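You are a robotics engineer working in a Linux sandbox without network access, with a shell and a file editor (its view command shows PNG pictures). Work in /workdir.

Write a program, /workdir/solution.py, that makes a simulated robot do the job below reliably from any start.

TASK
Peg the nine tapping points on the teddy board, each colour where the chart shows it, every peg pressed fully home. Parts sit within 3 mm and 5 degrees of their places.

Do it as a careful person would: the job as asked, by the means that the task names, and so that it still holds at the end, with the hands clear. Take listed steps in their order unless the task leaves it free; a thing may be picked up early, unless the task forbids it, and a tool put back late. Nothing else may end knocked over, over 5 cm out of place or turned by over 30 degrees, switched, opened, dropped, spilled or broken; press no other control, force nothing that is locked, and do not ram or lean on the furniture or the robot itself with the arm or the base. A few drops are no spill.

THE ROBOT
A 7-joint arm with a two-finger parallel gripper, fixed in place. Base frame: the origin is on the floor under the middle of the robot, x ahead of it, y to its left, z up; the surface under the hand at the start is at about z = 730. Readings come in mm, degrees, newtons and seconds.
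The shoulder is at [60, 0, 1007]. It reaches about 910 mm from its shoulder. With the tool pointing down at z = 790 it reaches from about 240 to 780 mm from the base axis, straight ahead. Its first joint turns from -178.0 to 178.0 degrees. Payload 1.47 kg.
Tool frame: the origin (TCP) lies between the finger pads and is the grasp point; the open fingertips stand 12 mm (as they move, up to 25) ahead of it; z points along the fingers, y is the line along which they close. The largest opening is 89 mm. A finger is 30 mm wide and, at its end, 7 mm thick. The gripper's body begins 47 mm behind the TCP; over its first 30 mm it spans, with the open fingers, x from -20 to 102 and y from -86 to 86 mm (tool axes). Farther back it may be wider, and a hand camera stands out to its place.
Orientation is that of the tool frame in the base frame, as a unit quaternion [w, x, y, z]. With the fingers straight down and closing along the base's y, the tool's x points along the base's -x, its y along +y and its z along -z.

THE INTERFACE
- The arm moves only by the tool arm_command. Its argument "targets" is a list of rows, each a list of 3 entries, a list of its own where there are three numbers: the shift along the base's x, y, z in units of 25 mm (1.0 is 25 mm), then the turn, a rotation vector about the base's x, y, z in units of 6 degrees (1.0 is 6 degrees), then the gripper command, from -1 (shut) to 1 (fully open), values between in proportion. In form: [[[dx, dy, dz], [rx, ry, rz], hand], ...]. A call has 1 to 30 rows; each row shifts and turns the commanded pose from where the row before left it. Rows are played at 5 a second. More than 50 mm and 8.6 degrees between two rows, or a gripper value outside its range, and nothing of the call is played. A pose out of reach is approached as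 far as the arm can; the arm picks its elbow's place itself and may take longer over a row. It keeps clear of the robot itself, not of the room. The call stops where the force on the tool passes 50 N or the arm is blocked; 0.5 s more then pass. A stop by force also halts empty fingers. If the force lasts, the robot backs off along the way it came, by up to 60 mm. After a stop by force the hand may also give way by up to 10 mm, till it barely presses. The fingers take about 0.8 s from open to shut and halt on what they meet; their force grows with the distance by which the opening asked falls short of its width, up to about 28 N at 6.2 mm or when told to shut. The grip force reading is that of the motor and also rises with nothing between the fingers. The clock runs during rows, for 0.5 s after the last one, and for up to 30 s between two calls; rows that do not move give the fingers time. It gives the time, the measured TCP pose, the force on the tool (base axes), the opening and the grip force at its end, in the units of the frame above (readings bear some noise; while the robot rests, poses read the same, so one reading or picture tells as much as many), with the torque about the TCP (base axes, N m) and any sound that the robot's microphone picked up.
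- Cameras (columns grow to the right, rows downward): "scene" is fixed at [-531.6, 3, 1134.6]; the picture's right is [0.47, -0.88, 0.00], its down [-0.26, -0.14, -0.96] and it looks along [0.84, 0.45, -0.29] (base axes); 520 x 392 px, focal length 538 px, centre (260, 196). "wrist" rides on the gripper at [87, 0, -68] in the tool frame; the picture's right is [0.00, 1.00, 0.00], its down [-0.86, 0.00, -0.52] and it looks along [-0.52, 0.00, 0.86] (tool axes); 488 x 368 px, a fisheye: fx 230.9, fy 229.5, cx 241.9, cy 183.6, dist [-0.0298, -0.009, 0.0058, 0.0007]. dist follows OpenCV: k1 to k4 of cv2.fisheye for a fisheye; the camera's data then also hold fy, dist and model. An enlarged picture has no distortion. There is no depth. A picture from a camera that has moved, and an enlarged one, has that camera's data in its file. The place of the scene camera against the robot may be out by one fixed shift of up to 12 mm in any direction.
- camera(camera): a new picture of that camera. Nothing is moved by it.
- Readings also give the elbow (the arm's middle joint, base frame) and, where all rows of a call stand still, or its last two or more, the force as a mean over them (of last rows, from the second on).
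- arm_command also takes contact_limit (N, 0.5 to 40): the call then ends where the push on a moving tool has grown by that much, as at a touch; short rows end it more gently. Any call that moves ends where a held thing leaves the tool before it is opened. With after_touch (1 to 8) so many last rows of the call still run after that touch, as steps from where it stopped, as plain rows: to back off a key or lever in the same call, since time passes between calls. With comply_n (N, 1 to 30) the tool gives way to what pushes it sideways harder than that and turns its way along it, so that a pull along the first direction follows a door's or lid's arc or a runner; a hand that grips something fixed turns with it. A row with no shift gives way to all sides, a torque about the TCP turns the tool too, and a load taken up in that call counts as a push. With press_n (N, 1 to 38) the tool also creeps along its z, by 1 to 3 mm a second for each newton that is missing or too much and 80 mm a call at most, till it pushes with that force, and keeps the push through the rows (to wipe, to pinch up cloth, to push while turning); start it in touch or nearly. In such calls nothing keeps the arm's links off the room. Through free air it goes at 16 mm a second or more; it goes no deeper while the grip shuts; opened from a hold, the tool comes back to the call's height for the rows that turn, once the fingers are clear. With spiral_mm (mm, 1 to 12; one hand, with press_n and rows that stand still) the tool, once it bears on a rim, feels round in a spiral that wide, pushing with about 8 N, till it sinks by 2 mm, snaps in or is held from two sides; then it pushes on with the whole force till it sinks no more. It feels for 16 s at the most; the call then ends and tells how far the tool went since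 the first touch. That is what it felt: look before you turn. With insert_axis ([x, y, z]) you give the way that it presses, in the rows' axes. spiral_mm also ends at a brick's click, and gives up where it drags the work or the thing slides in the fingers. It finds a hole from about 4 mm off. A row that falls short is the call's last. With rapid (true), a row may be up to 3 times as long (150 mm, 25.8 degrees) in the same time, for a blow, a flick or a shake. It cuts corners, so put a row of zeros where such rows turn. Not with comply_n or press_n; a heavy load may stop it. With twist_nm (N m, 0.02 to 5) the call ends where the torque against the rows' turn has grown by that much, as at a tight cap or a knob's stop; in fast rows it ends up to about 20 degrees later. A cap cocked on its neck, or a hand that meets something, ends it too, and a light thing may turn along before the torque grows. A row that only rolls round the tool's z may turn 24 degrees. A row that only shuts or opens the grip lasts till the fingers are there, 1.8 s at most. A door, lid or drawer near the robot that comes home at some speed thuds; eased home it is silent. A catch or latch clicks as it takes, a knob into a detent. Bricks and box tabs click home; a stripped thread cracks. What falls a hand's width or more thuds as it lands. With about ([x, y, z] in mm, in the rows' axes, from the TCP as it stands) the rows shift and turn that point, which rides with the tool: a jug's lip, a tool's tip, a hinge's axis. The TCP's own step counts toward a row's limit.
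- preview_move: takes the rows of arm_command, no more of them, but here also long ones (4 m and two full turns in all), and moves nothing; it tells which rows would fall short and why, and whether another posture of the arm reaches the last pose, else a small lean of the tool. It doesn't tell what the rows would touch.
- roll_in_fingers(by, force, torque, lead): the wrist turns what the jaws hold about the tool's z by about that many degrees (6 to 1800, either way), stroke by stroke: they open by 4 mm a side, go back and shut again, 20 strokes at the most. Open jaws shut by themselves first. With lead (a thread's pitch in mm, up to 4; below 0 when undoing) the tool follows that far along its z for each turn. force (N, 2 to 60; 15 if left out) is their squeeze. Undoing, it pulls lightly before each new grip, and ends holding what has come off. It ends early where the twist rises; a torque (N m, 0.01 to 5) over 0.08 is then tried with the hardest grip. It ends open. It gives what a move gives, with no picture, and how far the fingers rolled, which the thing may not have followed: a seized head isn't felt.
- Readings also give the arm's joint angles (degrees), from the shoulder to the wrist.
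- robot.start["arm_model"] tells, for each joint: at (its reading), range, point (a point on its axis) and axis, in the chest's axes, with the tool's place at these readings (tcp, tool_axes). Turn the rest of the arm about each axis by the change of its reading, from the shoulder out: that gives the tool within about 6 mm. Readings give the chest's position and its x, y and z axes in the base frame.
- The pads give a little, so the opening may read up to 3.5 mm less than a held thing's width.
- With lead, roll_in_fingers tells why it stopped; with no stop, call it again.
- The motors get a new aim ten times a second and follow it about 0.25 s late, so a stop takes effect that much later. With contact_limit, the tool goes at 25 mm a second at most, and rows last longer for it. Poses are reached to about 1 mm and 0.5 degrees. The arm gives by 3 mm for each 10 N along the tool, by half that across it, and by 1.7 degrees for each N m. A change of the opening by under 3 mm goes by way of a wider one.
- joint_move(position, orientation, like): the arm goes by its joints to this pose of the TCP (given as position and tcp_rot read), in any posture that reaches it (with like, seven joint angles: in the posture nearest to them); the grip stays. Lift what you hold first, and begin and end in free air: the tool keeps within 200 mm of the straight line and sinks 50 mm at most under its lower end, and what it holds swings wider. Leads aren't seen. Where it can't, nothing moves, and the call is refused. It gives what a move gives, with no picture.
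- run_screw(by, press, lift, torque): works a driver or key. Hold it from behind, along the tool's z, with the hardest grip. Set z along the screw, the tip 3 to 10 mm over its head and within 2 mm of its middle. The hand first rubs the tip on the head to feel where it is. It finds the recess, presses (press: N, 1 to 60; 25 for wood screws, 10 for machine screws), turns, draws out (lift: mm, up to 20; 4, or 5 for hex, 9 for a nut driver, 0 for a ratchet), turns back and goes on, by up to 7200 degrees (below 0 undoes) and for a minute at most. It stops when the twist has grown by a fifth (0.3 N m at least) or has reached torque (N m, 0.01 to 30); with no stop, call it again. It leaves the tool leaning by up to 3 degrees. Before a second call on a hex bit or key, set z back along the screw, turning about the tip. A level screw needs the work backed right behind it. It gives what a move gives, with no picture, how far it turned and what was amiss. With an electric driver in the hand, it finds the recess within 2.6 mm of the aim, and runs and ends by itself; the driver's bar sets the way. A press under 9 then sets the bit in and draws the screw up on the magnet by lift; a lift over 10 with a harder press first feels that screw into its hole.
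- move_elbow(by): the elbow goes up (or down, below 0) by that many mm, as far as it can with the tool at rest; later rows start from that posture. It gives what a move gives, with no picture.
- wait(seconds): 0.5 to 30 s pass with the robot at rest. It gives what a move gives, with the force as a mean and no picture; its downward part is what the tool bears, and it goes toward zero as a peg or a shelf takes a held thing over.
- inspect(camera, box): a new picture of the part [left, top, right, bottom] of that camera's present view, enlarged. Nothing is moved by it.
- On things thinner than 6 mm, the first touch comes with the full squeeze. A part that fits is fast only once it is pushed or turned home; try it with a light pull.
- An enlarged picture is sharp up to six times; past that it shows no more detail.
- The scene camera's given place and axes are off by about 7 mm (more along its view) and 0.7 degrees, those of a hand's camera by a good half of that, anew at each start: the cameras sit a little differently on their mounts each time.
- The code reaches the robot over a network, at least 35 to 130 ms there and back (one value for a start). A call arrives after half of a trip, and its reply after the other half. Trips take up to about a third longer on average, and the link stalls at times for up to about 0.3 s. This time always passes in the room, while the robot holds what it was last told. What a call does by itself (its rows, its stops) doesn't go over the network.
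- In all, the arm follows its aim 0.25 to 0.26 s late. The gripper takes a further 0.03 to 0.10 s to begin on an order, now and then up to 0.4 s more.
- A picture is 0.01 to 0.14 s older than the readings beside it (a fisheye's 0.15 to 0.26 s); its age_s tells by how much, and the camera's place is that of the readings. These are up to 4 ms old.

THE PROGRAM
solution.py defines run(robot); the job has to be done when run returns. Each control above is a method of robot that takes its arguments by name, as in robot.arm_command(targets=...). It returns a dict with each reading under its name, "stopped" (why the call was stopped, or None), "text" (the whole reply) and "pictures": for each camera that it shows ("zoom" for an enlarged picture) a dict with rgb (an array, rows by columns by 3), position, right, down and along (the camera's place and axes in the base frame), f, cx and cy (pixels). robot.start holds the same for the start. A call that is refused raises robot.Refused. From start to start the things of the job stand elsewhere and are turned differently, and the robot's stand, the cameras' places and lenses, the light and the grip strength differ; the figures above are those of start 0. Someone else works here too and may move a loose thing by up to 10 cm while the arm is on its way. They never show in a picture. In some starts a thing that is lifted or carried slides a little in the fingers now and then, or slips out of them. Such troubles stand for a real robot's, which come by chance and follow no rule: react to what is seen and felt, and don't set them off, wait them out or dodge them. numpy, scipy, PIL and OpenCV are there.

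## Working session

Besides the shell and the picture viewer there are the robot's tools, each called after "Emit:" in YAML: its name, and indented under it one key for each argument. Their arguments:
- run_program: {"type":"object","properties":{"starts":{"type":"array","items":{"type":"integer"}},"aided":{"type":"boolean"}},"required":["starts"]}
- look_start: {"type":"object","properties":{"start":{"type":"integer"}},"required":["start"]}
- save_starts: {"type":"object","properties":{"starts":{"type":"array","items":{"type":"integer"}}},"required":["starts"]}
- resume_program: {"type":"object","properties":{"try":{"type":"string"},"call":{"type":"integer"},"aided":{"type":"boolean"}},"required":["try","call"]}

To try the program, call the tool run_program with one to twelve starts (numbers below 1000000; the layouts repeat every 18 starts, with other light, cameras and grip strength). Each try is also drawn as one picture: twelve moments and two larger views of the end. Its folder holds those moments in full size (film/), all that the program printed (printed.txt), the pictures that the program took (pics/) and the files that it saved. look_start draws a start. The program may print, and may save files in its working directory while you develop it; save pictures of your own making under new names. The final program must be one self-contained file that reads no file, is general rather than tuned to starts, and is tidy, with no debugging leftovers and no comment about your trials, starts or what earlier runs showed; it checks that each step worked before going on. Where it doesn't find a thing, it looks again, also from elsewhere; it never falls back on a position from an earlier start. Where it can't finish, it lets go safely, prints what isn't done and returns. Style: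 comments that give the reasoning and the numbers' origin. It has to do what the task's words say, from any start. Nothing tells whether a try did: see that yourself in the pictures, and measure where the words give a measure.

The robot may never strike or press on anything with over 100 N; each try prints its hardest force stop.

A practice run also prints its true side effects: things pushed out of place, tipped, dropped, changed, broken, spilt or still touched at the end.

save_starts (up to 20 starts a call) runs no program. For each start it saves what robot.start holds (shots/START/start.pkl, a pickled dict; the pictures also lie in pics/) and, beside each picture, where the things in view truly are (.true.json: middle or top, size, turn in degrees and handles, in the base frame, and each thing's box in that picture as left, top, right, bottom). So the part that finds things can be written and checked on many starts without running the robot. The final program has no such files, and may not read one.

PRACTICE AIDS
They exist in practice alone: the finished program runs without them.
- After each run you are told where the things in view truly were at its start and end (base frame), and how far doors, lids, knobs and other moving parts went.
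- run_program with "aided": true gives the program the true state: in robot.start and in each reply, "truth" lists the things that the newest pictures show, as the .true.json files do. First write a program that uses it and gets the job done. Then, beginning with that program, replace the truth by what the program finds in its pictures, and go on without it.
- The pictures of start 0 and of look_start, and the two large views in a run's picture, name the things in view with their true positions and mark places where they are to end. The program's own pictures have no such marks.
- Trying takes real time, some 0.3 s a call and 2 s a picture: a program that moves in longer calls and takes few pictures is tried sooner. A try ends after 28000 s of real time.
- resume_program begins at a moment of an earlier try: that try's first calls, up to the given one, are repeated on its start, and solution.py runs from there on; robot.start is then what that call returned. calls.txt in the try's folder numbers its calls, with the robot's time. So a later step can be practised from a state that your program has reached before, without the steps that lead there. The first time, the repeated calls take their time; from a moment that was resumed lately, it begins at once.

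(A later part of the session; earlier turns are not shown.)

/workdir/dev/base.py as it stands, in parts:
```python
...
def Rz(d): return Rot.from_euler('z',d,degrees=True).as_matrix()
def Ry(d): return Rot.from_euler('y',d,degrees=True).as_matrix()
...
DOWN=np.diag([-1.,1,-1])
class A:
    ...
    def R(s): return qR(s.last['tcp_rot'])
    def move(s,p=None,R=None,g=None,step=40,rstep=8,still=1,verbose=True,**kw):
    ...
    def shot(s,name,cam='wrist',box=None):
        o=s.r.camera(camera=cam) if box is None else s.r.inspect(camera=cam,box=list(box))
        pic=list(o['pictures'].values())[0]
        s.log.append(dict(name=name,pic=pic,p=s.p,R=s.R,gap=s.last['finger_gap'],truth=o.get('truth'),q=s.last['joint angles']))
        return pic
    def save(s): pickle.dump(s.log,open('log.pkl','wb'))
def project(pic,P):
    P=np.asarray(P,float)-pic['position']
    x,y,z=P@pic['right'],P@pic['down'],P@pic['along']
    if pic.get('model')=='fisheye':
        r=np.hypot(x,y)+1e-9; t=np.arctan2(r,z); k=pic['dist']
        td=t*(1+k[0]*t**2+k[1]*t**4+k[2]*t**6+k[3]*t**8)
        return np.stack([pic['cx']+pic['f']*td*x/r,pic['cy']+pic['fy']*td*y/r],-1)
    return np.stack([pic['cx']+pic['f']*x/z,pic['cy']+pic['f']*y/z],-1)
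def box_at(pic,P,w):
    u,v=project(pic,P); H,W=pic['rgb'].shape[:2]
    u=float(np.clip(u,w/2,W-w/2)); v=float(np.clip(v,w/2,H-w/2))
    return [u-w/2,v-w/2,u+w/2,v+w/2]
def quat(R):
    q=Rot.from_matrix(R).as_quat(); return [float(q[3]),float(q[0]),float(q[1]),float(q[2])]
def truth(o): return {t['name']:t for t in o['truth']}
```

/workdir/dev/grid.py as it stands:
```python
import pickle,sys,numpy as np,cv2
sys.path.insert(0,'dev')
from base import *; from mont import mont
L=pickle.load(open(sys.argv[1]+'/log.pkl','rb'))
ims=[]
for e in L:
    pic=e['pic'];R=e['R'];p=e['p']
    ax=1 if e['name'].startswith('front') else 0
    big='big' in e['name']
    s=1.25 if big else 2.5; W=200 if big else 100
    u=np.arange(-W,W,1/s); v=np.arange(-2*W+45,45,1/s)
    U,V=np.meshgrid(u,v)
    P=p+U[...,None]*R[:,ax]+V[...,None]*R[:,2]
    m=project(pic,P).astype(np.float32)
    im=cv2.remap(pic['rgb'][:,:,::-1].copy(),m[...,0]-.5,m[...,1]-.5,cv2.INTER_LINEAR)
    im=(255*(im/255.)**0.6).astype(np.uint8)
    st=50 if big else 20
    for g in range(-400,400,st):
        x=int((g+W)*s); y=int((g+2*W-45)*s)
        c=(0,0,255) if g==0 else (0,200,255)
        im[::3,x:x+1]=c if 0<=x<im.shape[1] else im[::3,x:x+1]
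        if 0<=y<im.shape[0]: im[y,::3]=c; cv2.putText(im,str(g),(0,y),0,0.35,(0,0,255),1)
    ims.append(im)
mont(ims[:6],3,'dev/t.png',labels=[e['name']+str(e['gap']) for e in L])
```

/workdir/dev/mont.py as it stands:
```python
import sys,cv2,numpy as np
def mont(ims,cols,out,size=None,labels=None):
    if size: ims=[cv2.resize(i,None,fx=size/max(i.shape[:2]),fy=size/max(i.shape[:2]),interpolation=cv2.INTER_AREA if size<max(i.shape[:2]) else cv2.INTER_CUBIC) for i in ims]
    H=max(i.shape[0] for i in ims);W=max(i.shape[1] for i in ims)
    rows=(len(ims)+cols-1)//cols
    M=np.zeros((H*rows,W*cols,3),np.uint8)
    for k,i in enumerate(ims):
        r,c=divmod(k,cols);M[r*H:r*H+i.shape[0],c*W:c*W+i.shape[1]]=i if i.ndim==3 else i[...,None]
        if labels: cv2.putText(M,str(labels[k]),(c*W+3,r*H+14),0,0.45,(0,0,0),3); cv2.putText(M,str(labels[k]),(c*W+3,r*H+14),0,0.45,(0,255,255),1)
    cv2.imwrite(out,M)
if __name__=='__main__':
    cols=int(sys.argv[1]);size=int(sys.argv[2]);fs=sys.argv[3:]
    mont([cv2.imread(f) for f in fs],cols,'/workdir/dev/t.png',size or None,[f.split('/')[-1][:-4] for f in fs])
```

View /workdir/dev/t.png

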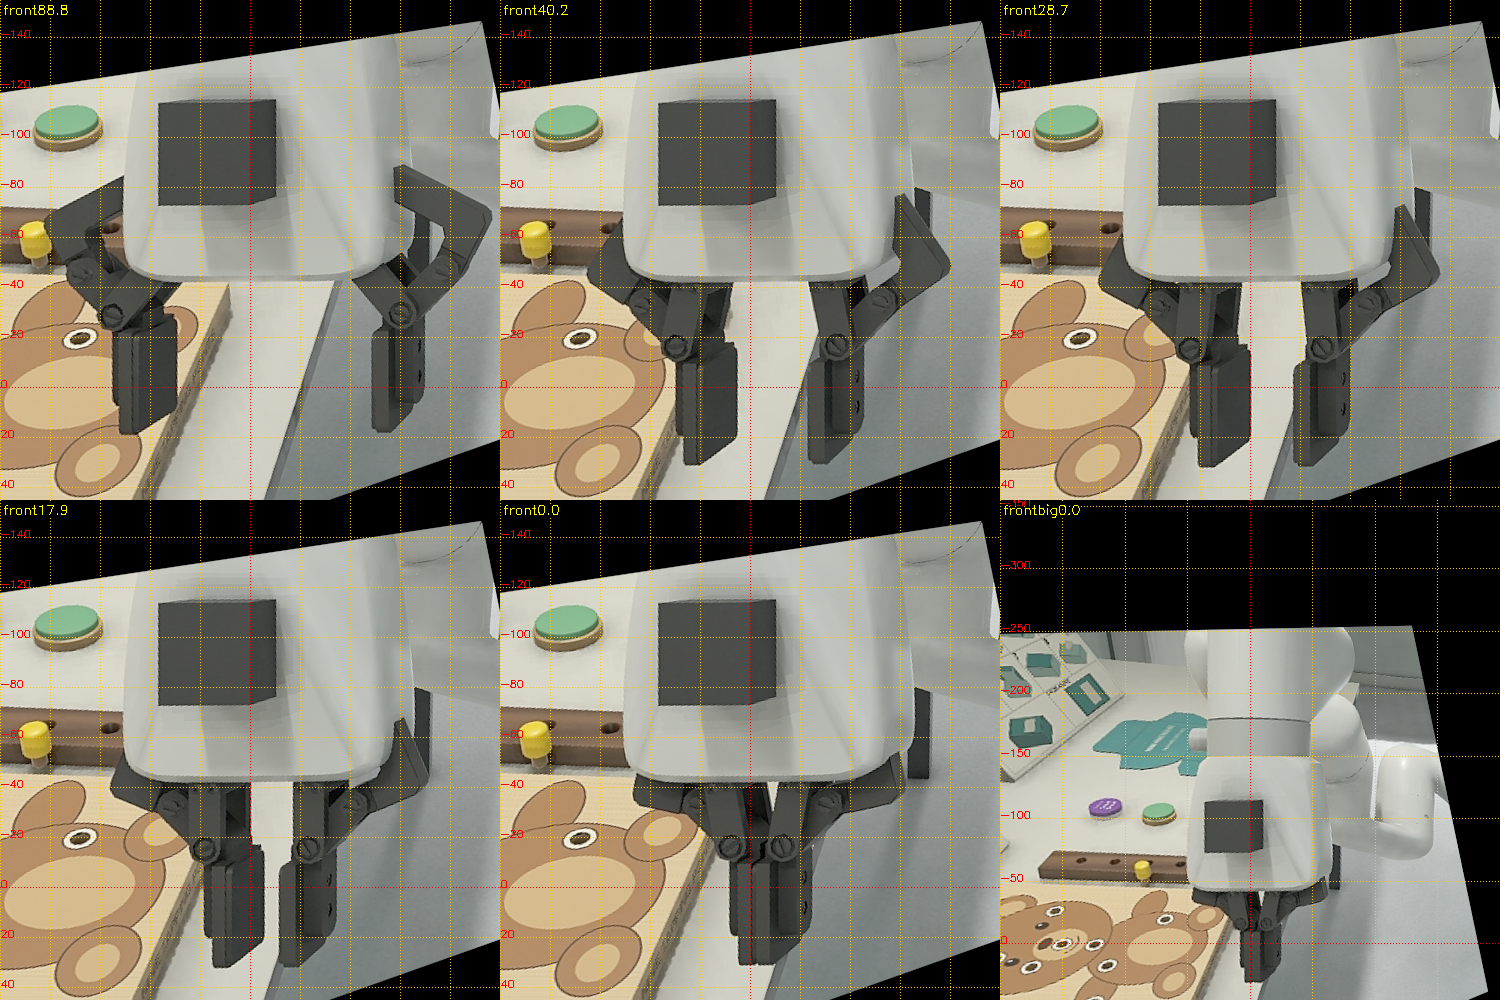

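```bash
cd /workdir; cat > dev/kin.py <<'E'
class Kin:
    def __init__(s,start):
        m=start['arm_model']; C=np.array(start['chest axes'],float).T; o=np.array(start['chest position'],float)
        s.at=np.array(m['at'],float); s.range=np.array(m['range'],float)
        s.point=np.array(m['point'],float)@C.T+o; s.axis=np.array(m['axis'],float)@C.T
        s.axis/=np.linalg.norm(s.axis,axis=1)[:,None]
        s.tcp=C@np.array(m['tcp'],float)+o; s.R0=C@np.array(m['tool_axes'],float).T
    def fk(s,q):
        q=np.atleast_2d(q); n=len(q); R=np.tile(np.eye(3),(n,1,1)); t=np.zeros((n,3)); P=[];W=[]
        for j in range(7):
            P.append(R@s.point[j]+t); W.append(R@s.axis[j])
            Q=Rot.from_rotvec(np.radians(q[:,j]-s.at[j])[:,None]*s.axis[j]).as_matrix()
            t=t+(R@(s.point[j]-Q@s.point[j])[...,None])[...,0]; R=R@Q
        return R@s.tcp+t,R@s.R0,np.stack(P,1),np.stack(W,1)
    def ik(s,p,R,it=25):
        p=np.atleast_2d(p);R=R.reshape(-1,3,3);n=len(p)
        d=p-s.point[0]; az=np.degrees(np.arctan2(d[:,1],d[:,0]))
        yaw=np.degrees(np.arctan2(-R[:,0,1],R[:,1,1]))
        q=np.tile([0,15.,0,90,0,70,0],(n,1)); q[:,0]=az; q[:,6]=(az-yaw)%360-180
        for _ in range(it):
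            a,Ra,P,W=s.fk(q)
            e=np.c_[p-a,200*Rot.from_matrix(R@Ra.transpose(0,2,1)).as_rotvec()]
            J=np.concatenate([np.cross(W,a[:,None]-P),200*W],2).transpose(0,2,1); J[:,:,2]=0
            dq=np.degrees((J.transpose(0,2,1)@np.linalg.solve(J@J.transpose(0,2,1)+400*np.eye(6),e[...,None]))[...,0])
            q=q+dq/np.maximum(1,np.abs(dq).max(1,keepdims=True)/20)
        return q,np.linalg.norm(e,axis=1)
E
cat > dev/t1.py <<'E'
import sys; sys.path.insert(0,'dev')
from base import *
exec(open('dev/kin.py').read())
import json
k=Kin(pickle.load(open('shots/17/start.pkl','rb')))
print(k.fk([1.9,62.4,94.4,90.7,-62.3,93.6,-175.4])[:2])
print(k.fk([0,0,0,0,0,0,0.]))
for r,t in ((780,0),(760,0),(893,35),(893,45),(300,0),(300,-45),(500,-45),(400,45)):
    print(r,t,*[np.round(x,1) for x in k.ik(np.array([r,0,780.]),Ry(-t)@Rz(180)@DOWN)])
pic=json.load(open('runs/004_start17/pics/003_zoom.json')); pic={a:np.array(b) for a,b in pic.items()}
im=cv2.imread('runs/004_start17/pics/003_zoom.png')
s=3;X,Y=np.meshgrid(np.arange(-130,130,1/s),np.arange(170,-170,-1/s))
m=project(pic,np.stack([X+350,Y+460,X*0+757],-1)).astype(np.float32)
cv2.imwrite('dev/t.png',cv2.remap(im,m[...,0]-.5,m[...,1]-.5,cv2.INTER_CUBIC))
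E
python3 dev/t1.py
```

```text
(array([[351.27929024, 480.34424142, 956.62747368]]), array([[[-5.42097339e-04, -9.99999851e-01,  6.87639369e-05],
        [-9.99999708e-01,  5.42060268e-04, -5.37985965e-04],
        [ 5.37948611e-04, -6.90555576e-05, -9.99999853e-01]]]))
(array([[-4.10735103e+01, -8.64754880e-02,  1.88904994e+03]]), array([[[-9.99999992e-01,  1.15954099e-04, -5.53064669e-05],
        [-1.15957318e-04, -9.99999992e-01,  5.82155482e-05],
        [-5.52997161e-05,  5.82219609e-05,  9.99999997e-01]]]), array([[[ 6.00000000e+01, -2.00000000e-01,  1.00680000e+03],
        [ 6.00000000e+01, -2.00000000e-01,  1.00680000e+03],
        [ 5.99644992e+01, -2.15064977e-01,  1.29978283e+03],
        [ 1.12528741e+02, -1.94555005e-01,  1.29979236e+03],
        [ 3.49683664e+01, -2.21937517e-01,  1.64225415e+03],
        [ 3.49683664e+01, -2.21937517e-01,  1.64225415e+03],
        [-4.10652138e+01, -1.95196176e-01,  1.73924995e+03]]]), array([[[ 0.00000000e+00,  0.00000000e+00,  1.00000000e+00],
        [-1.41733719e-04,  9.99999990e-01,  0.00000000e+00],
        [-1.28592627e-05,  4.50375216e-05,  9.99999999e-01],
        [-1.39820735e-04,  9.99999990e-01, -3.97863407e-06],
        [-1.06796134e-04, -4.49668213e-05,  9.99999993e-01],
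        [-1.52143456e-04,  9.99999988e-01,  4.17804854e-05],
        [-5.53064669e-05,  5.82155482e-05,  9.99999997e-01]]]))
780 0 [[-0.  70.7  0.  36.5 -0.  72.8  0. ]] [0.]
760 0 [[-0.  60.8  0.  54.6 -0.  64.6  0. ]] [0.]
893 35 [[-0.  72.2  0.  48.5 -0.  24.3  0. ]] [0.]
893 45 [[-0.  69.2  0.  60.8 -0.1  5.   0.1]] [0.]
300 0 [[  0.  -21.4   0.  174.9  -0.   26.5   0. ]] [0.]
300 -45 [[  0.   16.    0.  135.9   0.   73.1   0. ]] [0.]
500 -45 [[ 0.  46.6  0.  83.5 -0.  94.8  0. ]] [0.]
400 45 [[  0.   26.5   0.  177.1   0.  -68.6   0. ]] [0.]
```

View /workdir/dev/t.png

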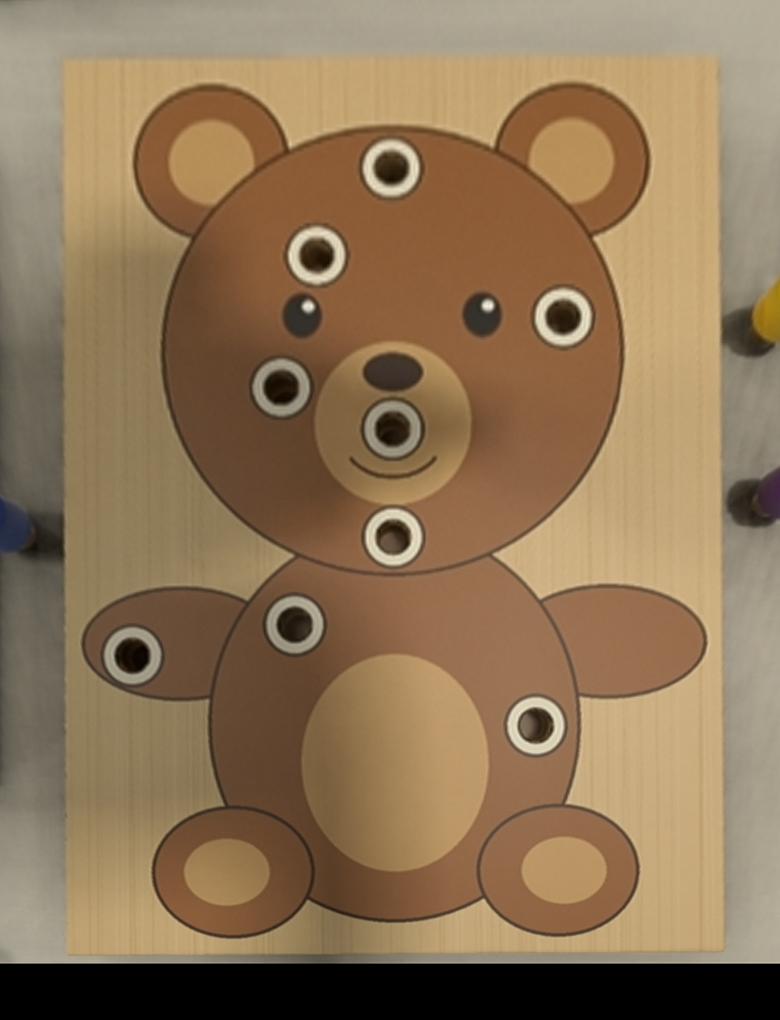

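```bash
cd /workdir; cat >> dev/base.py <<'E'
HOLES=dict(orange=(0,113),yellow=(-25,84),green=(57.5,63),blue=(-37,39.5),purple=(0,26),pink=(0,-10),white=(-33,-40),red=(-88,-50),black=(47,-74))
def split(R):
    z=R[:,2]; ax=np.cross([0,0,-1.],z); sn=np.linalg.norm(ax)
    v=ax/(sn+1e-12)*np.arctan2(sn,-z[2]); Y=Rot.from_rotvec(-v).as_matrix()@R@DOWN
    return v,np.degrees(np.arctan2(Y[1,0],Y[0,0]))
def join(v,yaw): return Rot.from_rotvec(v).as_matrix()@Rz(yaw)@DOWN
def azim(p): return np.degrees(np.arctan2(p[1],p[0]-60))
def gcmd(gap): return float(np.clip(gap/44.5-1,-1,1))
def travel(a,p,R,g=None,still=1):
    if g is not None: a.g=g
    p=np.array(p,float); p0=a.p; v0,y0=split(a.R); v1,y1=split(R)
    y0=azim(p0)-(azim(p0)-y0)%360; y1=azim(p)-(azim(p)-y1)%360
    n=int(np.ceil(max(1,np.linalg.norm(p-p0)/40,(abs(y1-y0)+np.degrees(np.linalg.norm(v1-v0)))/8.3)))
    rows=[];Rp=a.R
    for i in range(1,n+1):
        Rn=join(v0+(v1-v0)*i/n,y0+(y1-y0)*i/n)
        rows.append([list((p-p0)/n/25),list(np.degrees(Rot.from_matrix(Rn@Rp.T).as_rotvec())/6),a.g]);Rp=Rn
    rows+=[[[0,0,0],[0,0,0],a.g]]*still
    for i in range(0,len(rows),30): a.last=a.r.arm_command(targets=rows[i:i+30])
    print('travel t=%.1f'%a.last['time_s'],'err',np.round(a.p-p,2),'rot %.2f'%np.degrees(Rot.from_matrix(R@a.R.T).magnitude()),a.last['joint angles'],a.last['stopped'])
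E
cat > dev/ex3.py <<'E'
def run(robot):
    a=A(robot); T=truth(robot.start); sc=robot.start['pictures']['scene']
    b=np.array(T['teddy board']['centre']); b[2]=757
    for col,off in (('green',(0,0)),('orange',(1.5,0))):
        c=np.array(T[col+' peg']['centre'])
        R=Rz(-90)@DOWN
        travel(a,c+[0,0,90],R,gcmd(34)); a.move(c+[0,0,90],R)
        pic=a.shot('pre'); a.shot('prez',box=box_at(pic,c,90))
        a.move([c[0],c[1],748+25],R,step=20); a.move([c[0],c[1],748+25],R)
        pic=a.shot('at'); a.shot('atz',box=box_at(pic,c,120))
        a.move(g=-1,still=0); print(a.last['text'])
        print(truth(a.last).get(col+' peg'))
        a.move(a.p+[0,0,70],R)
        pic=a.shot('held'); a.shot('heldz',box=box_at(pic,a.p-[0,0,25],100))
        h=b+[*HOLES[col],0]+np.array([*off,0])
        travel(a,h+[0,0,80],R); 
        a.shot('scz','scene',box=box_at(sc,a.p-[0,0,15],86))
        a.move(h+[0,0,25+18+5],R); a.move(h+[0,0,25+18+4],R)
        pic=a.shot('over'); a.shot('overz',box=box_at(pic,a.p-[0,0,35],100))
        for i in range(26):
            a.last=robot.arm_command(targets=[[[0,0,-1/25],[0,0,0],-1]]+[[[0,0,0],[0,0,0],-1]]*2)
            print(i,a.p,a.last['mean force'],a.last['torque'],a.last['finger_gap'],a.last['stopped'],truth(a.last).get(col+' peg',{}).get('centre'),[l for l in a.last['text'].split('\n') if 'sound' in l or 'hear' in l])
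            if a.last['mean force'][2]>30 or a.last['stopped']: break
        pic=a.shot('in'); a.shot('inz',box=box_at(pic,a.p-[0,0,25],100))
        a.move(g=gcmd(28),still=3)
        a.move(a.p+[0,0,40],R)
        pic=a.shot('after'); a.shot('afterz',box=box_at(pic,h+[0,0,10],90))
        print(truth(a.last).get(col+' peg'))
        a.shot('scz','scene',box=box_at(sc,h,86))
        a.move(a.p+[0,0,40],R)
    a.save()
E
cat dev/base.py dev/ex3.py > solution.py
```

```text
(no output)
```

Emit:
run_program:
  starts: [9]
  aided: true

```text
start 9: the program ran to its end; ended at 103 s after 104 calls; force stops 0; side effects: none; picture: runs/006_start9/film.png
truly, at the start (base frame, mm): teddy board middle [350.0, 460.0, 743.0], turned 0.0 degrees; red peg middle [456.0, 638.0, 748.0], turned 59.0 degrees; orange peg middle [128.0, 525.0, 748.0], turned 13.0 degrees; yellow peg middle [602.0, 413.0, 748.0], turned 18.0 degrees; green peg middle [120.0, 453.0, 748.0], turned 96.0 degrees; blue peg middle [205.0, 294.0, 748.0], turned -136.0 degrees; purple peg middle [598.0, 337.0, 748.0], turned -46.0 degrees; pink peg middle [583.0, 496.0, 748.0], turned -158.0 degrees; white peg middle [135.0, 289.0, 748.0], turned -87.0 degrees; black peg middle [247.0, 637.0, 748.0], turned -127.0 degrees; peg strip middle [178.0, 480.0, 740.0], turned 0.0 degrees; peg strip middle [522.0, 480.0, 740.0], turned 0.0 degrees; points chart middle [363.0, 798.0, 863.0], turned 7.0 degrees
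truly, at the end (base frame, mm): teddy board middle [350.0, 460.0, 743.0], turned 0.0 degrees; red peg middle [456.0, 638.0, 748.0], turned 59.0 degrees; orange peg middle [351.0, 572.0, 761.0], turned 12.0 degrees; yellow peg middle [602.0, 413.0, 748.0], turned 18.0 degrees; green peg middle [407.0, 522.0, 761.0], turned 97.0 degrees; blue peg middle [205.0, 294.0, 748.0], turned -136.0 degrees; purple peg middle [598.0, 337.0, 748.0], turned -46.0 degrees; pink peg middle [583.0, 496.0, 748.0], turned -158.0 degrees; white peg middle [135.0, 289.0, 748.0], turned -87.0 degrees; black peg middle [247.0, 637.0, 748.0], turned -127.0 degrees; points chart middle [363.0, 798.0, 863.0], turned 7.0 degrees; peg strip middle [522.0, 480.0, 740.0], turned 0.0 degrees; peg strip middle [178.0, 480.0, 740.0], turned 0.0 degrees; balm tin middle [675.0, 585.0, 739.0], turned 0.0 degrees; pocket pad middle [670.0, 500.0, 739.0], turned 180.0 degrees; flashcards middle [665.0, 395.0, 738.0], turned 6.0 degrees
 None [352.0, 573.0, 775.0] []
5 [352.1 572.9 798.9] [-0.13, 0.07, 0.99] [0.0, 0.02, 0.0] 17.7 None [352.0, 573.0, 774.0] []
6 [352.  573.  798.8] [-0.65, -0.4, 1.74] [-0.04, 0.03, 0.05] 17.7 None [352.0, 573.0, 774.0] []
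7 [351.5 573.3 798.1] [-2.27, -2.34, 4.36] [-0.08, 0.08, -0.01] 17.7 None [351.0, 573.0, 773.0] []
8 [351.2 573.3 797.7] [-2.55, -3.26, 4.57] [-0.13, 0.11, 0.0] 17.7 None [351.0, 573.0, 773.0] []
9 [350.8 573.3 795.2] [-1.9, -0.98, 2.23] [-0.06, 0.09, 0.01] 17.7 None [351.0, 573.0, 770.0] []
10 [350.8 573.3 794.7] [-2.49, -1.15, 2.46] [-0.03, 0.11, 0.0] 17.7 None [351.0, 573.0, 770.0] []
11 [350.7 573.2 792.8] [-2.47, -1.07, 1.71] [-0.01, 0.12, 0.01] 17.7 None [351.0, 573.0, 768.0] []
12 [350.7 573.1 792.5] [-2.49, -1.2, 2.48] [-0.05, 0.07, 0.02] 17.7 None [351.0, 573.0, 767.0] []
13 [350.7 573.1 792.3] [-2.62, -1.35, 2.46] [-0.03, 0.09, 0.0] 17.7 None [351.0, 573.0, 767.0] []
14 [350.8 573.2 791.3] [-3.37, -1.86, 4.21] [-0.07, 0.08, 0.01] 17.7 None [351.0, 573.0, 766.0] []
15 [350.6 573.2 790.7] [-3.39, -2.84, 5.02] [-0.11, 0.12, -0.02] 17.7 None [351.0, 573.0, 766.0] []
16 [350.6 573.2 790.6] [-3.53, -2.97, 5.66] [-0.11, 0.12, -0.01] 17.7 None [351.0, 573.0, 766.0] []
17 [350.7 573.  790.1] [-3.6, -3.89, 6.63] [-0.11, 0.19, 0.0] 17.7 None [351.0, 573.0, 765.0] []
18 [350.7 573.  790. ] [-3.87, -3.62, 7.39] [-0.13, 0.13, 0.01] 17.7 None [351.0, 573.0, 765.0] []
19 [350.7 573.3 789.6] [-3.82, -4.59, 7.83] [-0.18, 0.15, 0.02] 17.7 None [351.0, 573.0, 765.0] []
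20 [350.6 573.4 789.3] [-3.56, -3.61, 9.08] [-0.08, 0.15, 0.01] 17.7 None [351.0, 573.0, 764.0] []
21 [350.8 573.4 787.2] [-4.5, -4.6, 7.64] [-0.13, 0.12, -0.01] 17.7 None [351.0, 573.0, 762.0] []
22 [350.8 573.6 786.1] [-4.45, -4.58, 7.75] [-0.14, 0.15, 0.01] 17.7 None [351.0, 573.0, 761.0] ['heard: snap']
23 [350.8 573.6 786. ] [-4.73, -5.42, 8.84] [-0.15, 0.15, 0.02] 17.7 None [351.0, 573.0, 761.0] []
24 [350.8 573.6 786. ] [-4.95, -5.96, 10.76] [-0.17, 0.16, 0.0] 17.7 None [351.0, 573.0, 761.0] []
25 [350.8 573.7 785.9] [-5.38, -7.39, 11.99] [-0.14, 0.18, -0.01] 17.7 None [351.0, 573.0, 761.0] []
move t=100.6 err [ 0.  -0.1  0.1] rot 0.00 F [-0.7, -0.8, -0.3] gap 27.5 0.1 None []
move t=101.8 err [ 0.9  0.4 -7.3] rot 0.51 F [0.1, 0.3, -0.3] gap 27.5 0.1 None []
{'name': 'orange peg', 'centre': [351.0, 572.0, 761.0], 'size': [18.0, 18.0, 36.0], 'yaw': 12.0, 'tilt': 2, 'foot_top_z': [743.0, 779.0]}
move t=103.3 err [-0.4  0.2 -0.1] rot 0.36 F [0.8, -0.2, -0.7] gap 27.5 0.1 None []
```

```bash
cd /workdir; R=$(ls -d runs/* | tail -1); cut -c1-170 $R/printed.txt; python3 dev/mont.py 5 360 $R/pics/*zoom.png
```

```text
travel t=3.0 err [-0.5 -0.1 -0.3] rot 0.16 [73.2, 8.7, 9.4, 129.7, -2.2, 41.9, -5.9] None
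move t=4.0 err [ 0.3  0.4 -0.1] rot 0.16 F [-0.2, -0.2, -0.2] gap 34.3 0.1 None []
move t=5.9 err [-0.1  0.3  0. ] rot 0.08 F [0.3, -0.2, 0.4] gap 34.3 0.0 None []
move t=6.9 err [-0.2  0.3  0.2] rot 0.08 F [0.3, 0.5, -0.2] gap 34.3 0.0 None []
move t=8.4 err [ 0.   0.  -0.1] rot 0.00 F [-0.2, -0.9, 0.6] gap 17.8 24.7 None []
time_s: 8.4
position: [119.8, 453.3, 773.1]
tcp_rot: [0.0, 0.707, 0.708, 0.0]
contact_force: [-0.2, -0.9, 0.6]
mean force: [0.06, -0.17, -0.11]
torque: [-0.02, -0.02, 0.01]
finger_gap: 17.8
finger_force: 24.7
joint angles: [73.3, 17.3, 9.0, 131.4, -5.2, 31.5, -3.8]
elbow: [87.2, 132.0, 1269.9]
joints allow a turn about the tool's z of: [220.0, -210.0]
chest position: [0.0, -0.0, 1007.1]
chest axes: [[1.0, 0.0, 0.0], [0.0, 1.0, 0.0], [0.0, 0.0, 1.0]]
{'name': 'green peg', 'centre': [120.0, 453.0, 748.0], 'size': [18.0, 18.0, 36.0], 'yaw': 96.0, 'tilt': 0, 'foot_top_z': [730.0, 766.0]}
move t=9.6 err [ 0.2 -0.1  0.6] rot 0.26 F [0.1, 0.2, -0.1] gap 17.8 25.5 None []
travel t=12.3 err [ 1.2 -0.9  0. ] rot 0.26 [55.4, 37.9, 1.2, 85.3, -0.8, 56.5, -33.3] None
move t=13.6 err [-0.4  0.6  0.1] rot 0.26 F [0.1, 0.0, 0.2] gap 17.8 25.2 None []
move t=14.7 err [-0.4 -0.7  0. ] rot 0.26 F [0.3, 0.4, 0.4] gap 17.8 24.2 None []
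0 [407.2 522.5 803.4] [-0.32, 0.01, 0.05] [-0.01, -0.01, -0.04] 17.8 None [407.0, 522.0, 778.0] []
1 [407.3 522.8 802.1] [0.41, 0.17, -0.3] [0.0, -0.01, 0.03] 17.8 None [407.0, 522.0, 777.0] []
2 [407.2 522.5 800.9] [0.22, -0.34, -0.41] [0.01, -0.01, 0.01] 17.8 None [407.0, 522.0, 776.0] []
3 [407.1 522.6 799.9] [-0.12, -0.4, -0.1] [0.01, 0.02, -0.01] 17.8 None [407.0, 522.0, 775.0] []
4 [407.2 522.4 798.9] [0.23, -0.05, -0.24] [0.03, -0.05, 0.0] 17.8 None [407.0, 522.0, 774.0] []
5 [407.3 522.5 797.7] [0.11, -0.16, 0.23] [-0.02, 0.0, 0.01] 17.8 None [407.0, 522.0, 773.0] []
6 [407.4 522.6 797.2] [0.43, -0.19, 0.8] [-0.03, -0.04, -0.01] 17.8 None [407.0, 522.0, 772.0] []
7 [407.4 522.5 796.4] [-0.15, -0.17, 1.7] [0.02, 0.04, -0.02] 17.8 None [407.0, 522.0, 771.0] []
8 [407.3 522.6 795.9] [0.3, -0.22, 1.9] [-0.02, -0.05, 0.0] 17.8 None [407.0, 522.0, 771.0] []
9 [407.2 522.8 795. ] [0.1, -1.11, 2.91] [-0.06, 0.01, 0.01] 17.8 None [407.0, 522.0, 770.0] []
10 [407.  522.7 793.4] [1.43, -1.44, 1.88] [-0.07, -0.07, -0.01] 17.8 None [407.0, 522.0, 768.0] []
11 [407.3 522.5 792.4] [0.95, -1.29, 2.32] [-0.07, -0.03, -0.01] 17.8 None [407.0, 522.0, 767.0] []
12 [407.3 522.5 792. ] [0.46, -1.65, 3.41] [-0.07, 0.0, 0.0] 17.8 None [407.0, 522.0, 767.0] []
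13 [407.3 522.5 792. ] [1.0, -1.49, 3.18] [-0.05, -0.02, -0.02] 17.8 None [407.0, 522.0, 767.0] []
14 [407.2 522.6 791.4] [0.27, -2.59, 4.82] [-0.14, 0.0, 0.01] 17.8 None [407.0, 522.0, 766.0] []
15 [407.4 522.7 790.7] [-0.36, -3.24, 6.18] [-0.12, 0.02, -0.01] 17.8 None [407.0, 522.0, 765.0] []
16 [407.4 522.7 790.7] [0.06, -2.66, 6.18] [-0.14, 0.03, -0.01] 17.8 None [407.0, 522.0, 765.0] []
17 [407.4 523.2 790.2] [-0.87, -3.07, 7.58] [-0.11, 0.04, 0.0] 17.8 None [407.0, 522.0, 765.0] []
18 [407.3 523.2 790.1] [0.16, -2.68, 7.64] [-0.08, -0.02, 0.02] 17.8 None [407.0, 522.0, 765.0] []
19 [407.4 523.1 788.1] [0.56, -2.33, 6.82] [-0.04, -0.03, 0.01] 17.8 None [407.0, 522.0, 763.0] []
20 [407.4 523.1 787. ] [0.56, -2.15, 6.84] [-0.08, -0.04, 0.01] 17.8 None [407.0, 522.0, 762.0] ['heard: snap']
21 [407.4 523.1 786.2] [0.22, -1.98, 6.38] [-0.04, 0.01, 0.03] 17.8 None [407.0, 522.0, 761.0] []
22 [407.4 523.1 786.1] [0.12, -2.39, 7.42] [-0.07, 0.01, 0.0] 17.8 None [407.0, 522.0, 761.0] []
23 [407.4 523.1 786.1] [-0.69, -4.3, 10.8] [-0.12, 0.05, 0.02] 17.8 None [407.0, 522.0, 761.0] []
24 [407.4 523.1 786.1] [-1.17, -5.4, 12.69] [-0.12, 0.0, -0.05] 17.8 None [407.0, 522.0, 761.0] []
25 [407.4 523.3 785.7] [-1.32, -4.81, 12.79] [-0.1, 0.05, 0.02] 17.8 None [407.0, 522.0, 761.0] []
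move t=49.6 err [0.  0.  0.1] rot 0.11 F [-1.1, 0.3, -0.4] gap 27.7 0.1 None []
move t=50.6 err [-1.3 -1.1 -7.7] rot 0.16 F [0.3, -0.6, 0.2] gap 27.7 0.0 None []
{'name': 'green peg', 'centre': [407.0, 522.0, 761.0], 'size': [18.0, 18.0, 36.0], 'yaw': 97.0, 'tilt': 2, 'foot_top_z': [743.0, 779.0]}
move t=52.1 err [ 1.2  0.4 -0.4] rot 0.46 F [-1.4, -0.2, -0.4] gap 27.7 0.0 None []
travel t=54.5 err [-0.9 -0.5 -0.6] rot 0.40 [77.1, 20.6, 6.0, 112.8, -2.7, 47.0, -5.2] None
move t=55.6 err [-0.3  0.4 -0.5] rot 0.20 F [0.0, -0.4, 0.5] gap 33.4 0.0 None []
move t=57.5 err [ 1.  -0.3  0.8] rot 0.49 F [0.2, 0.0, 0.4] gap 33.4 0.0 None []
move t=58.6 err [ 0.2  0.2 -0.2] rot 0.20 F [-0.1, 0.0, 0.6] gap 33.4 0.1 None []
move t=59.9 err [ 0.   0.  -0.1] rot 0.00 F [0.0, -1.1, -0.4] gap 17.7 24.6 None []
time_s: 59.9
position: [128.2, 525.2, 772.7]
tcp_rot: [0.001, 0.708, 0.706, 0.0]
contact_force: [0.0, -1.1, -0.4]
mean force: [-0.05, -0.04, 0.03]
torque: [-0.01, -0.01, 0.0]
finger_gap: 17.7
finger_force: 24.6
joint angles: [77.2, 27.7, 5.7, 114.4, -4.5, 38.1, -4.1]
elbow: [94.4, 178.4, 1243.2]
joints allow a turn about the tool's z of: [210.0, -210.0]
chest position: [0.0, -0.0, 1007.1]
chest axes: [[1.0, 0.0, 0.0], [0.0, 1.0, 0.0], [0.0, 0.0, 1.0]]
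{'name': 'orange peg', 'centre': [128.0, 525.0, 748.0], 'size': [18.0, 18.0, 36.0], 'yaw': 12.0, 'tilt': 0, 'foot_top_z': [730.0, 766.0]}
move t=61.1 err [-0.2 -0.8  0.8] rot 0.20 F [0.5, -0.4, -0.6] gap 17.7 24.5 None []
travel t=63.6 err [-0.6  0.7 -0.7] rot 0.49 [61.8, 41.2, 1.9, 79.9, -1.8, 58.6, -26.2] None
move t=64.7 err [-0.2 -0.3 -0.5] rot 0.44 F [0.5, 0.7, -0.5] gap 17.7 25.5 None []
move t=65.8 err [ 0.3  0.7 -0.2] rot 0.23 F [-0.2, -0.3, 0.2] gap 17.7 25.2 None []
0 [351.9 573.8 804.2] [-0.03, -0.25, -0.19] [0.03, 0.0, 0.02] 17.7 None [352.0, 574.0, 779.0] []
1 [351.7 573.7 802.3] [0.13, -0.05, 0.03] [-0.03, -0.01, 0.01] 17.7 None [352.0, 573.0, 778.0] []
2 [351.6 573.3 801.4] [-0.24, -0.14, -0.02] [0.0, 0.01, 0.01] 17.7 None [352.0, 573.0, 777.0] []
3 [351.5 573.6 800.4] [-0.01, -0.33, -0.26] [0.0, 0.0, 0.03] 17.7 None [352.0, 573.0, 776.0] []
4 [351.6 573.4 799.3] [0.2, -0.15, -0.02] [-0.02, 0.04, 0.02] 17.7 None [352.0, 573.0, 775.0] []
5 [352.1 572.9 798.9] [-0.13, 0.07, 0.99] [0.0, 0.02, 0.0] 17.7 None [352.0, 573.0, 774.0] []
6 [352.  573.  798.8] [-0.65, -0.4, 1.74] [-0.04, 0.03, 0.05] 17.7 None [352.0, 573.0, 774.0] []
7 [351.5 573.3 798.1] [-2.27, -2.34, 4.36] [-0.08, 0.08, -0.01] 17.7 None [351.0, 573.0, 773.0] []
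8 [351.2 573.3 797.7] [-2.55, -3.26, 4.57] [-0.13, 0.11, 0.0] 17.7 None [351.0, 573.0, 773.0] []
9 [350.8 573.3 795.2] [-1.9, -0.98, 2.23] [-0.06, 0.09, 0.01] 17.7 None [351.0, 573.0, 770.0] []
10 [350.8 573.3 794.7] [-2.49, -1.15, 2.46] [-0.03, 0.11, 0.0] 17.7 None [351.0, 573.0, 770.0] []
11 [350.7 573.2 792.8] [-2.47, -1.07, 1.71] [-0.01, 0.12, 0.01] 17.7 None [351.0, 573.0, 768.0] []
12 [350.7 573.1 792.5] [-2.49, -1.2, 2.48] [-0.05, 0.07, 0.02] 17.7 None [351.0, 573.0, 767.0] []
13 [350.7 573.1 792.3] [-2.62, -1.35, 2.46] [-0.03, 0.09, 0.0] 17.7 None [351.0, 573.0, 767.0] []
14 [350.8 573.2 791.3] [-3.37, -1.86, 4.21] [-0.07, 0.08, 0.01] 17.7 None [351.0, 573.0, 766.0] []
15 [350.6 573.2 790.7] [-3.39, -2.84, 5.02] [-0.11, 0.12, -0.02] 17.7 None [351.0, 573.0, 766.0] []
16 [350.6 573.2 790.6] [-3.53, -2.97, 5.66] [-0.11, 0.12, -0.01] 17.7 None [351.0, 573.0, 766.0] []
17 [350.7 573.  790.1] [-3.6, -3.89, 6.63] [-0.11, 0.19, 0.0] 17.7 None [351.0, 573.0, 765.0] []
18 [350.7 573.  790. ] [-3.87, -3.62, 7.39] [-0.13, 0.13, 0.01] 17.7 None [351.0, 573.0, 765.0] []
19 [350.7 573.3 789.6] [-3.82, -4.59, 7.83] [-0.18, 0.15, 0.02] 17.7 None [351.0, 573.0, 765.0] []
20 [350.6 573.4 789.3] [-3.56, -3.61, 9.08] [-0.08, 0.15, 0.01] 17.7 None [351.0, 573.0, 764.0] []
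21 [350.8 573.4 787.2] [-4.5, -4.6, 7.64] [-0.13, 0.12, -0.01] 17.7 None [351.0, 573.0, 762.0] []
22 [350.8 573.6 786.1] [-4.45, -4.58, 7.75] [-0.14, 0.15, 0.01] 17.7 None [351.0, 573.0, 761.0] ['heard: snap']
23 [350.8 573.6 786. ] [-4.73, -5.42, 8.84] [-0.15, 0.15, 0.02] 17.7 None [351.0, 573.0, 761.0] []
24 [350.8 573.6 786. ] [-4.95, -5.96, 10.76] [-0.17, 0.16, 0.0] 17.7 None [351.0, 573.0, 761.0] []
25 [350.8 573.7 785.9] [-5.38, -7.39, 11.99] [-0.14, 0.18, -0.01] 17.7 None [351.0, 573.0, 761.0] []
move t=100.6 err [ 0.  -0.1  0.1] rot 0.00 F [-0.7, -0.8, -0.3] gap 27.5 0.1 None []
move t=101.8 err [ 0.9  0.4 -7.3] rot 0.51 F [0.1, 0.3, -0.3] gap 27.5 0.1 None []
{'name': 'orange peg', 'centre': [351.0, 572.0, 761.0], 'size': [18.0, 18.0, 36.0], 'yaw': 12.0, 'tilt': 2, 'foot_top_z': [743.0, 779.0]}
move t=103.3 err [-0.4  0.2 -0.1] rot 0.36 F [0.8, -0.2, -0.7] gap 27.5 0.1 None []
```

View /workdir/dev/t.png

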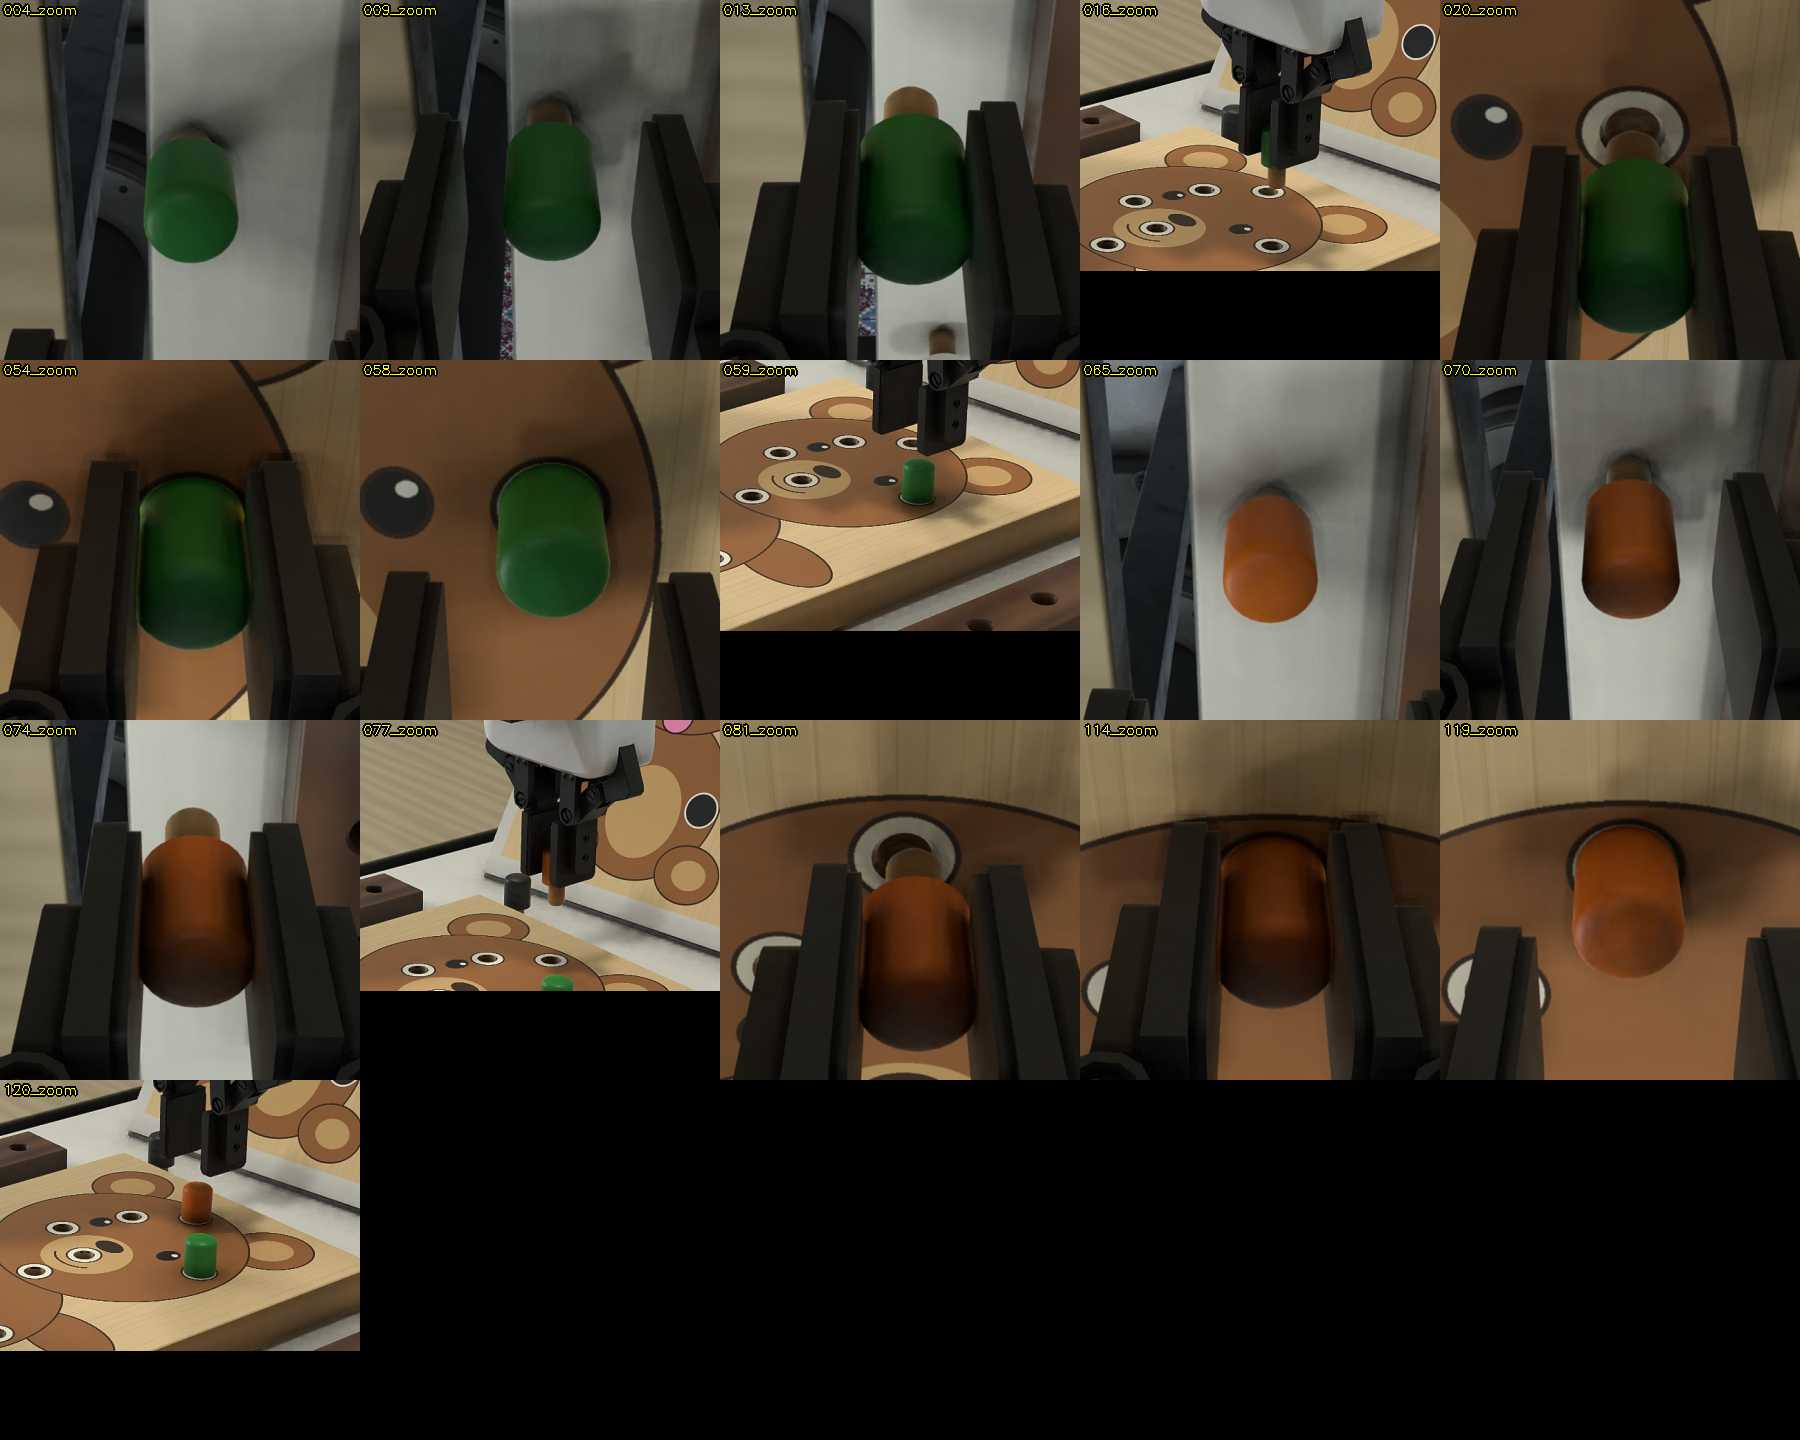

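```bash
cd /workdir; cat > dev/ex4.py <<'E'
def run(robot):
    a=A(robot); k=Kin(robot.start)
    sc=robot.start['pictures']['scene']
    print(sc['position'],sc['along'])
    h=sc['along'].copy(); h[2]=0; h/=np.linalg.norm(h)
    C=sc['position']+h*620; C[2]=930
    for name,yv in (('side',h),('front',np.cross([0,0,1.],h))):
        best=None
        for sg in (1,-1):
            y=yv*sg; z=np.array([0,0,-1.]); R=np.stack([np.cross(y,z),y,z],1)
            q,e=k.ik(C,R)
            if best is None or abs(q[0,6])<abs(best[0][6]): best=(q[0],R)
        q,R=best
        a.last=robot.joint_move(position=list(C),orientation=quat(R),like=[float(x) for x in q])
        print(q.round(),a.last['joint angles'],a.last['time_s'],a.p-C)
        a.move(g=gcmd(28),still=5)
        a.shot(name,cam='scene',box=box_at(sc,a.p-R[:,2]*40,200))
        a.shot(name+'big',cam='scene',box=box_at(sc,a.p-R[:,2]*120,380))
    a.save()
E
cat dev/base.py dev/kin.py dev/ex4.py > solution.py; python3 - <<'E'
import pickle,numpy as np
for s in list(range(36)):
    p=pickle.load(open(f'/workdir/shots/{s}/start.pkl','rb'))['pictures']['scene']
    h=p['along'].copy();h[2]=0;h/=np.linalg.norm(h)
    if p['position'][2]<1100: print(s,p['position'],p['along'],(p['position']+620*h).round())
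E
```

```text
3 [1069.2  345.2 1076.5] [-0.9648  0.0958 -0.245 ] [ 452.  406. 1076.]
7 [-285.3  636.3 1089.1] [ 0.8663 -0.4336 -0.248 ] [ 269.  359. 1089.]
10 [   59.3 -1180.8  1054.4] [ 0.4382  0.8732 -0.2134] [ 337. -627. 1054.]
14 [1015.3  273.4 1089.5] [-0.9018  0.3254 -0.2845] [ 432.  484. 1090.]
15 [-433.2  233.4 1037.9] [ 0.9207  0.345  -0.1827] [ 147.  451. 1038.]
21 [1039.9  140.7 1044.7] [-0.926   0.3189 -0.2019] [ 454.  343. 1045.]
23 [1074.2  226.8 1082.1] [-0.9367  0.2538 -0.2412] [ 476.  389. 1082.]
31 [1036.  -106.9 1068.6] [-0.7946  0.5617 -0.2304] [ 530.  251. 1069.]
34 [1127.9  265.4 1067. ] [-0.9456  0.2152 -0.2439] [ 523.  403. 1067.]
```

Emit:
run_program:
  starts: [21]

```text
start 21: the program ran to its end; ended at 9 s after 8 calls; force stops 0; side effects: none; picture: runs/007_start21/film.png
truly, at the start (base frame, mm): teddy board middle [250.0, 460.0, 743.0], turned 0.0 degrees; red peg middle [494.0, 407.0, 748.0], turned -136.0 degrees; orange peg middle [50.0, 316.0, 748.0], turned 169.0 degrees; yellow peg middle [471.0, 374.0, 739.0], turned 85.0 degrees; green peg middle [103.0, 623.0, 748.0], turned 142.0 degrees; blue peg middle [115.0, 429.0, 748.0], turned -103.0 degrees; purple peg middle [491.0, 640.0, 748.0], turned 26.0 degrees; pink peg middle [497.0, 491.0, 748.0], turned 37.0 degrees; white peg middle [24.0, 409.0, 748.0], turned 69.0 degrees; black peg middle [25.0, 540.0, 748.0], turned 137.0 degrees; peg strip middle [78.0, 480.0, 740.0], turned 0.0 degrees; peg strip middle [409.0, 489.0, 740.0], turned -1.0 degrees; points chart middle [244.0, 780.0, 863.0], turned 5.0 degrees
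truly, at the end (base frame, mm): teddy board middle [250.0, 460.0, 743.0], turned 0.0 degrees; red peg middle [494.0, 407.0, 748.0], turned -136.0 degrees; orange peg middle [50.0, 316.0, 748.0], turned 169.0 degrees; yellow peg middle [471.0, 374.0, 739.0], turned 85.0 degrees; green peg middle [103.0, 623.0, 748.0], turned 142.0 degrees; blue peg middle [115.0, 429.0, 748.0], turned -103.0 degrees; purple peg middle [491.0, 640.0, 748.0], turned 26.0 degrees; pink peg middle [497.0, 491.0, 748.0], turned 37.0 degrees; white peg middle [24.0, 409.0, 748.0], turned 69.0 degrees; black peg middle [25.0, 540.0, 748.0], turned 137.0 degrees; flashcards middle [565.0, 395.0, 738.0], turned 6.0 degrees; peg strip middle [409.0, 489.0, 740.0], turned -1.0 degrees; pocket pad middle [570.0, 500.0, 739.0], turned 180.0 degrees; mailer left inner wall middle [671.0, 413.0, 731.0], turned to 0.0 degrees (shut 90.0, open 0.0); mailer left wall top middle [705.0, 413.0, 731.0], turned to 0.0 degrees (shut 90.0, open 0.0); balm tin middle [575.0, 585.0, 739.0], turned 0.0 degrees
truly, parts that move: mailer left inner wall turns from 90 (shut) to 0 (open) degrees: 0 at the start, 0 to 0 on the way, 0 at the end; mailer left wall top turns from 90 (shut) to 0 (open) degrees: 0 at the start, 0 to 0 on the way, 0 at the end
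[1039.9  140.7 1044.7] [-0.926   0.3189 -0.2019]
[ 41.  12.   0. 109.  -0.  60. -30.] [42.7, 11.9, -1.9, 108.4, 0.6, 59.8, -30.3] 2.3 [0.61125985 0.01795814 0.2       ]
move t=4.6 err [-0.3  0.1  0.1] rot 0.26 F [0.0, -0.3, 0.4] gap 28.3 0.2 None []
[ 41.  12.   0. 109.  -0.  60.  60.] [44.3, 11.9, -3.4, 108.4, 0.9, 59.9, 59.6] 7.2 [-0.28874015  0.31795814  0.2       ]
move t=9.0 err [0.1 0.  0. ] rot 0.11 F [0.0, -0.3, -0.4] gap 28.3 0.0 None []
```

```bash
cd /workdir; R=$(ls -d runs/* | tail -1); sed -i 's/s=1.25 if big else 2.5; W=200 if big else 100/s=1.9 if big else 2.9; W=200 if big else 130/; s/mont(ims\[:6\],3/mont(ims[:4],2/' dev/grid.py; python3 dev/grid.py $R
```

```text
(no output)
```

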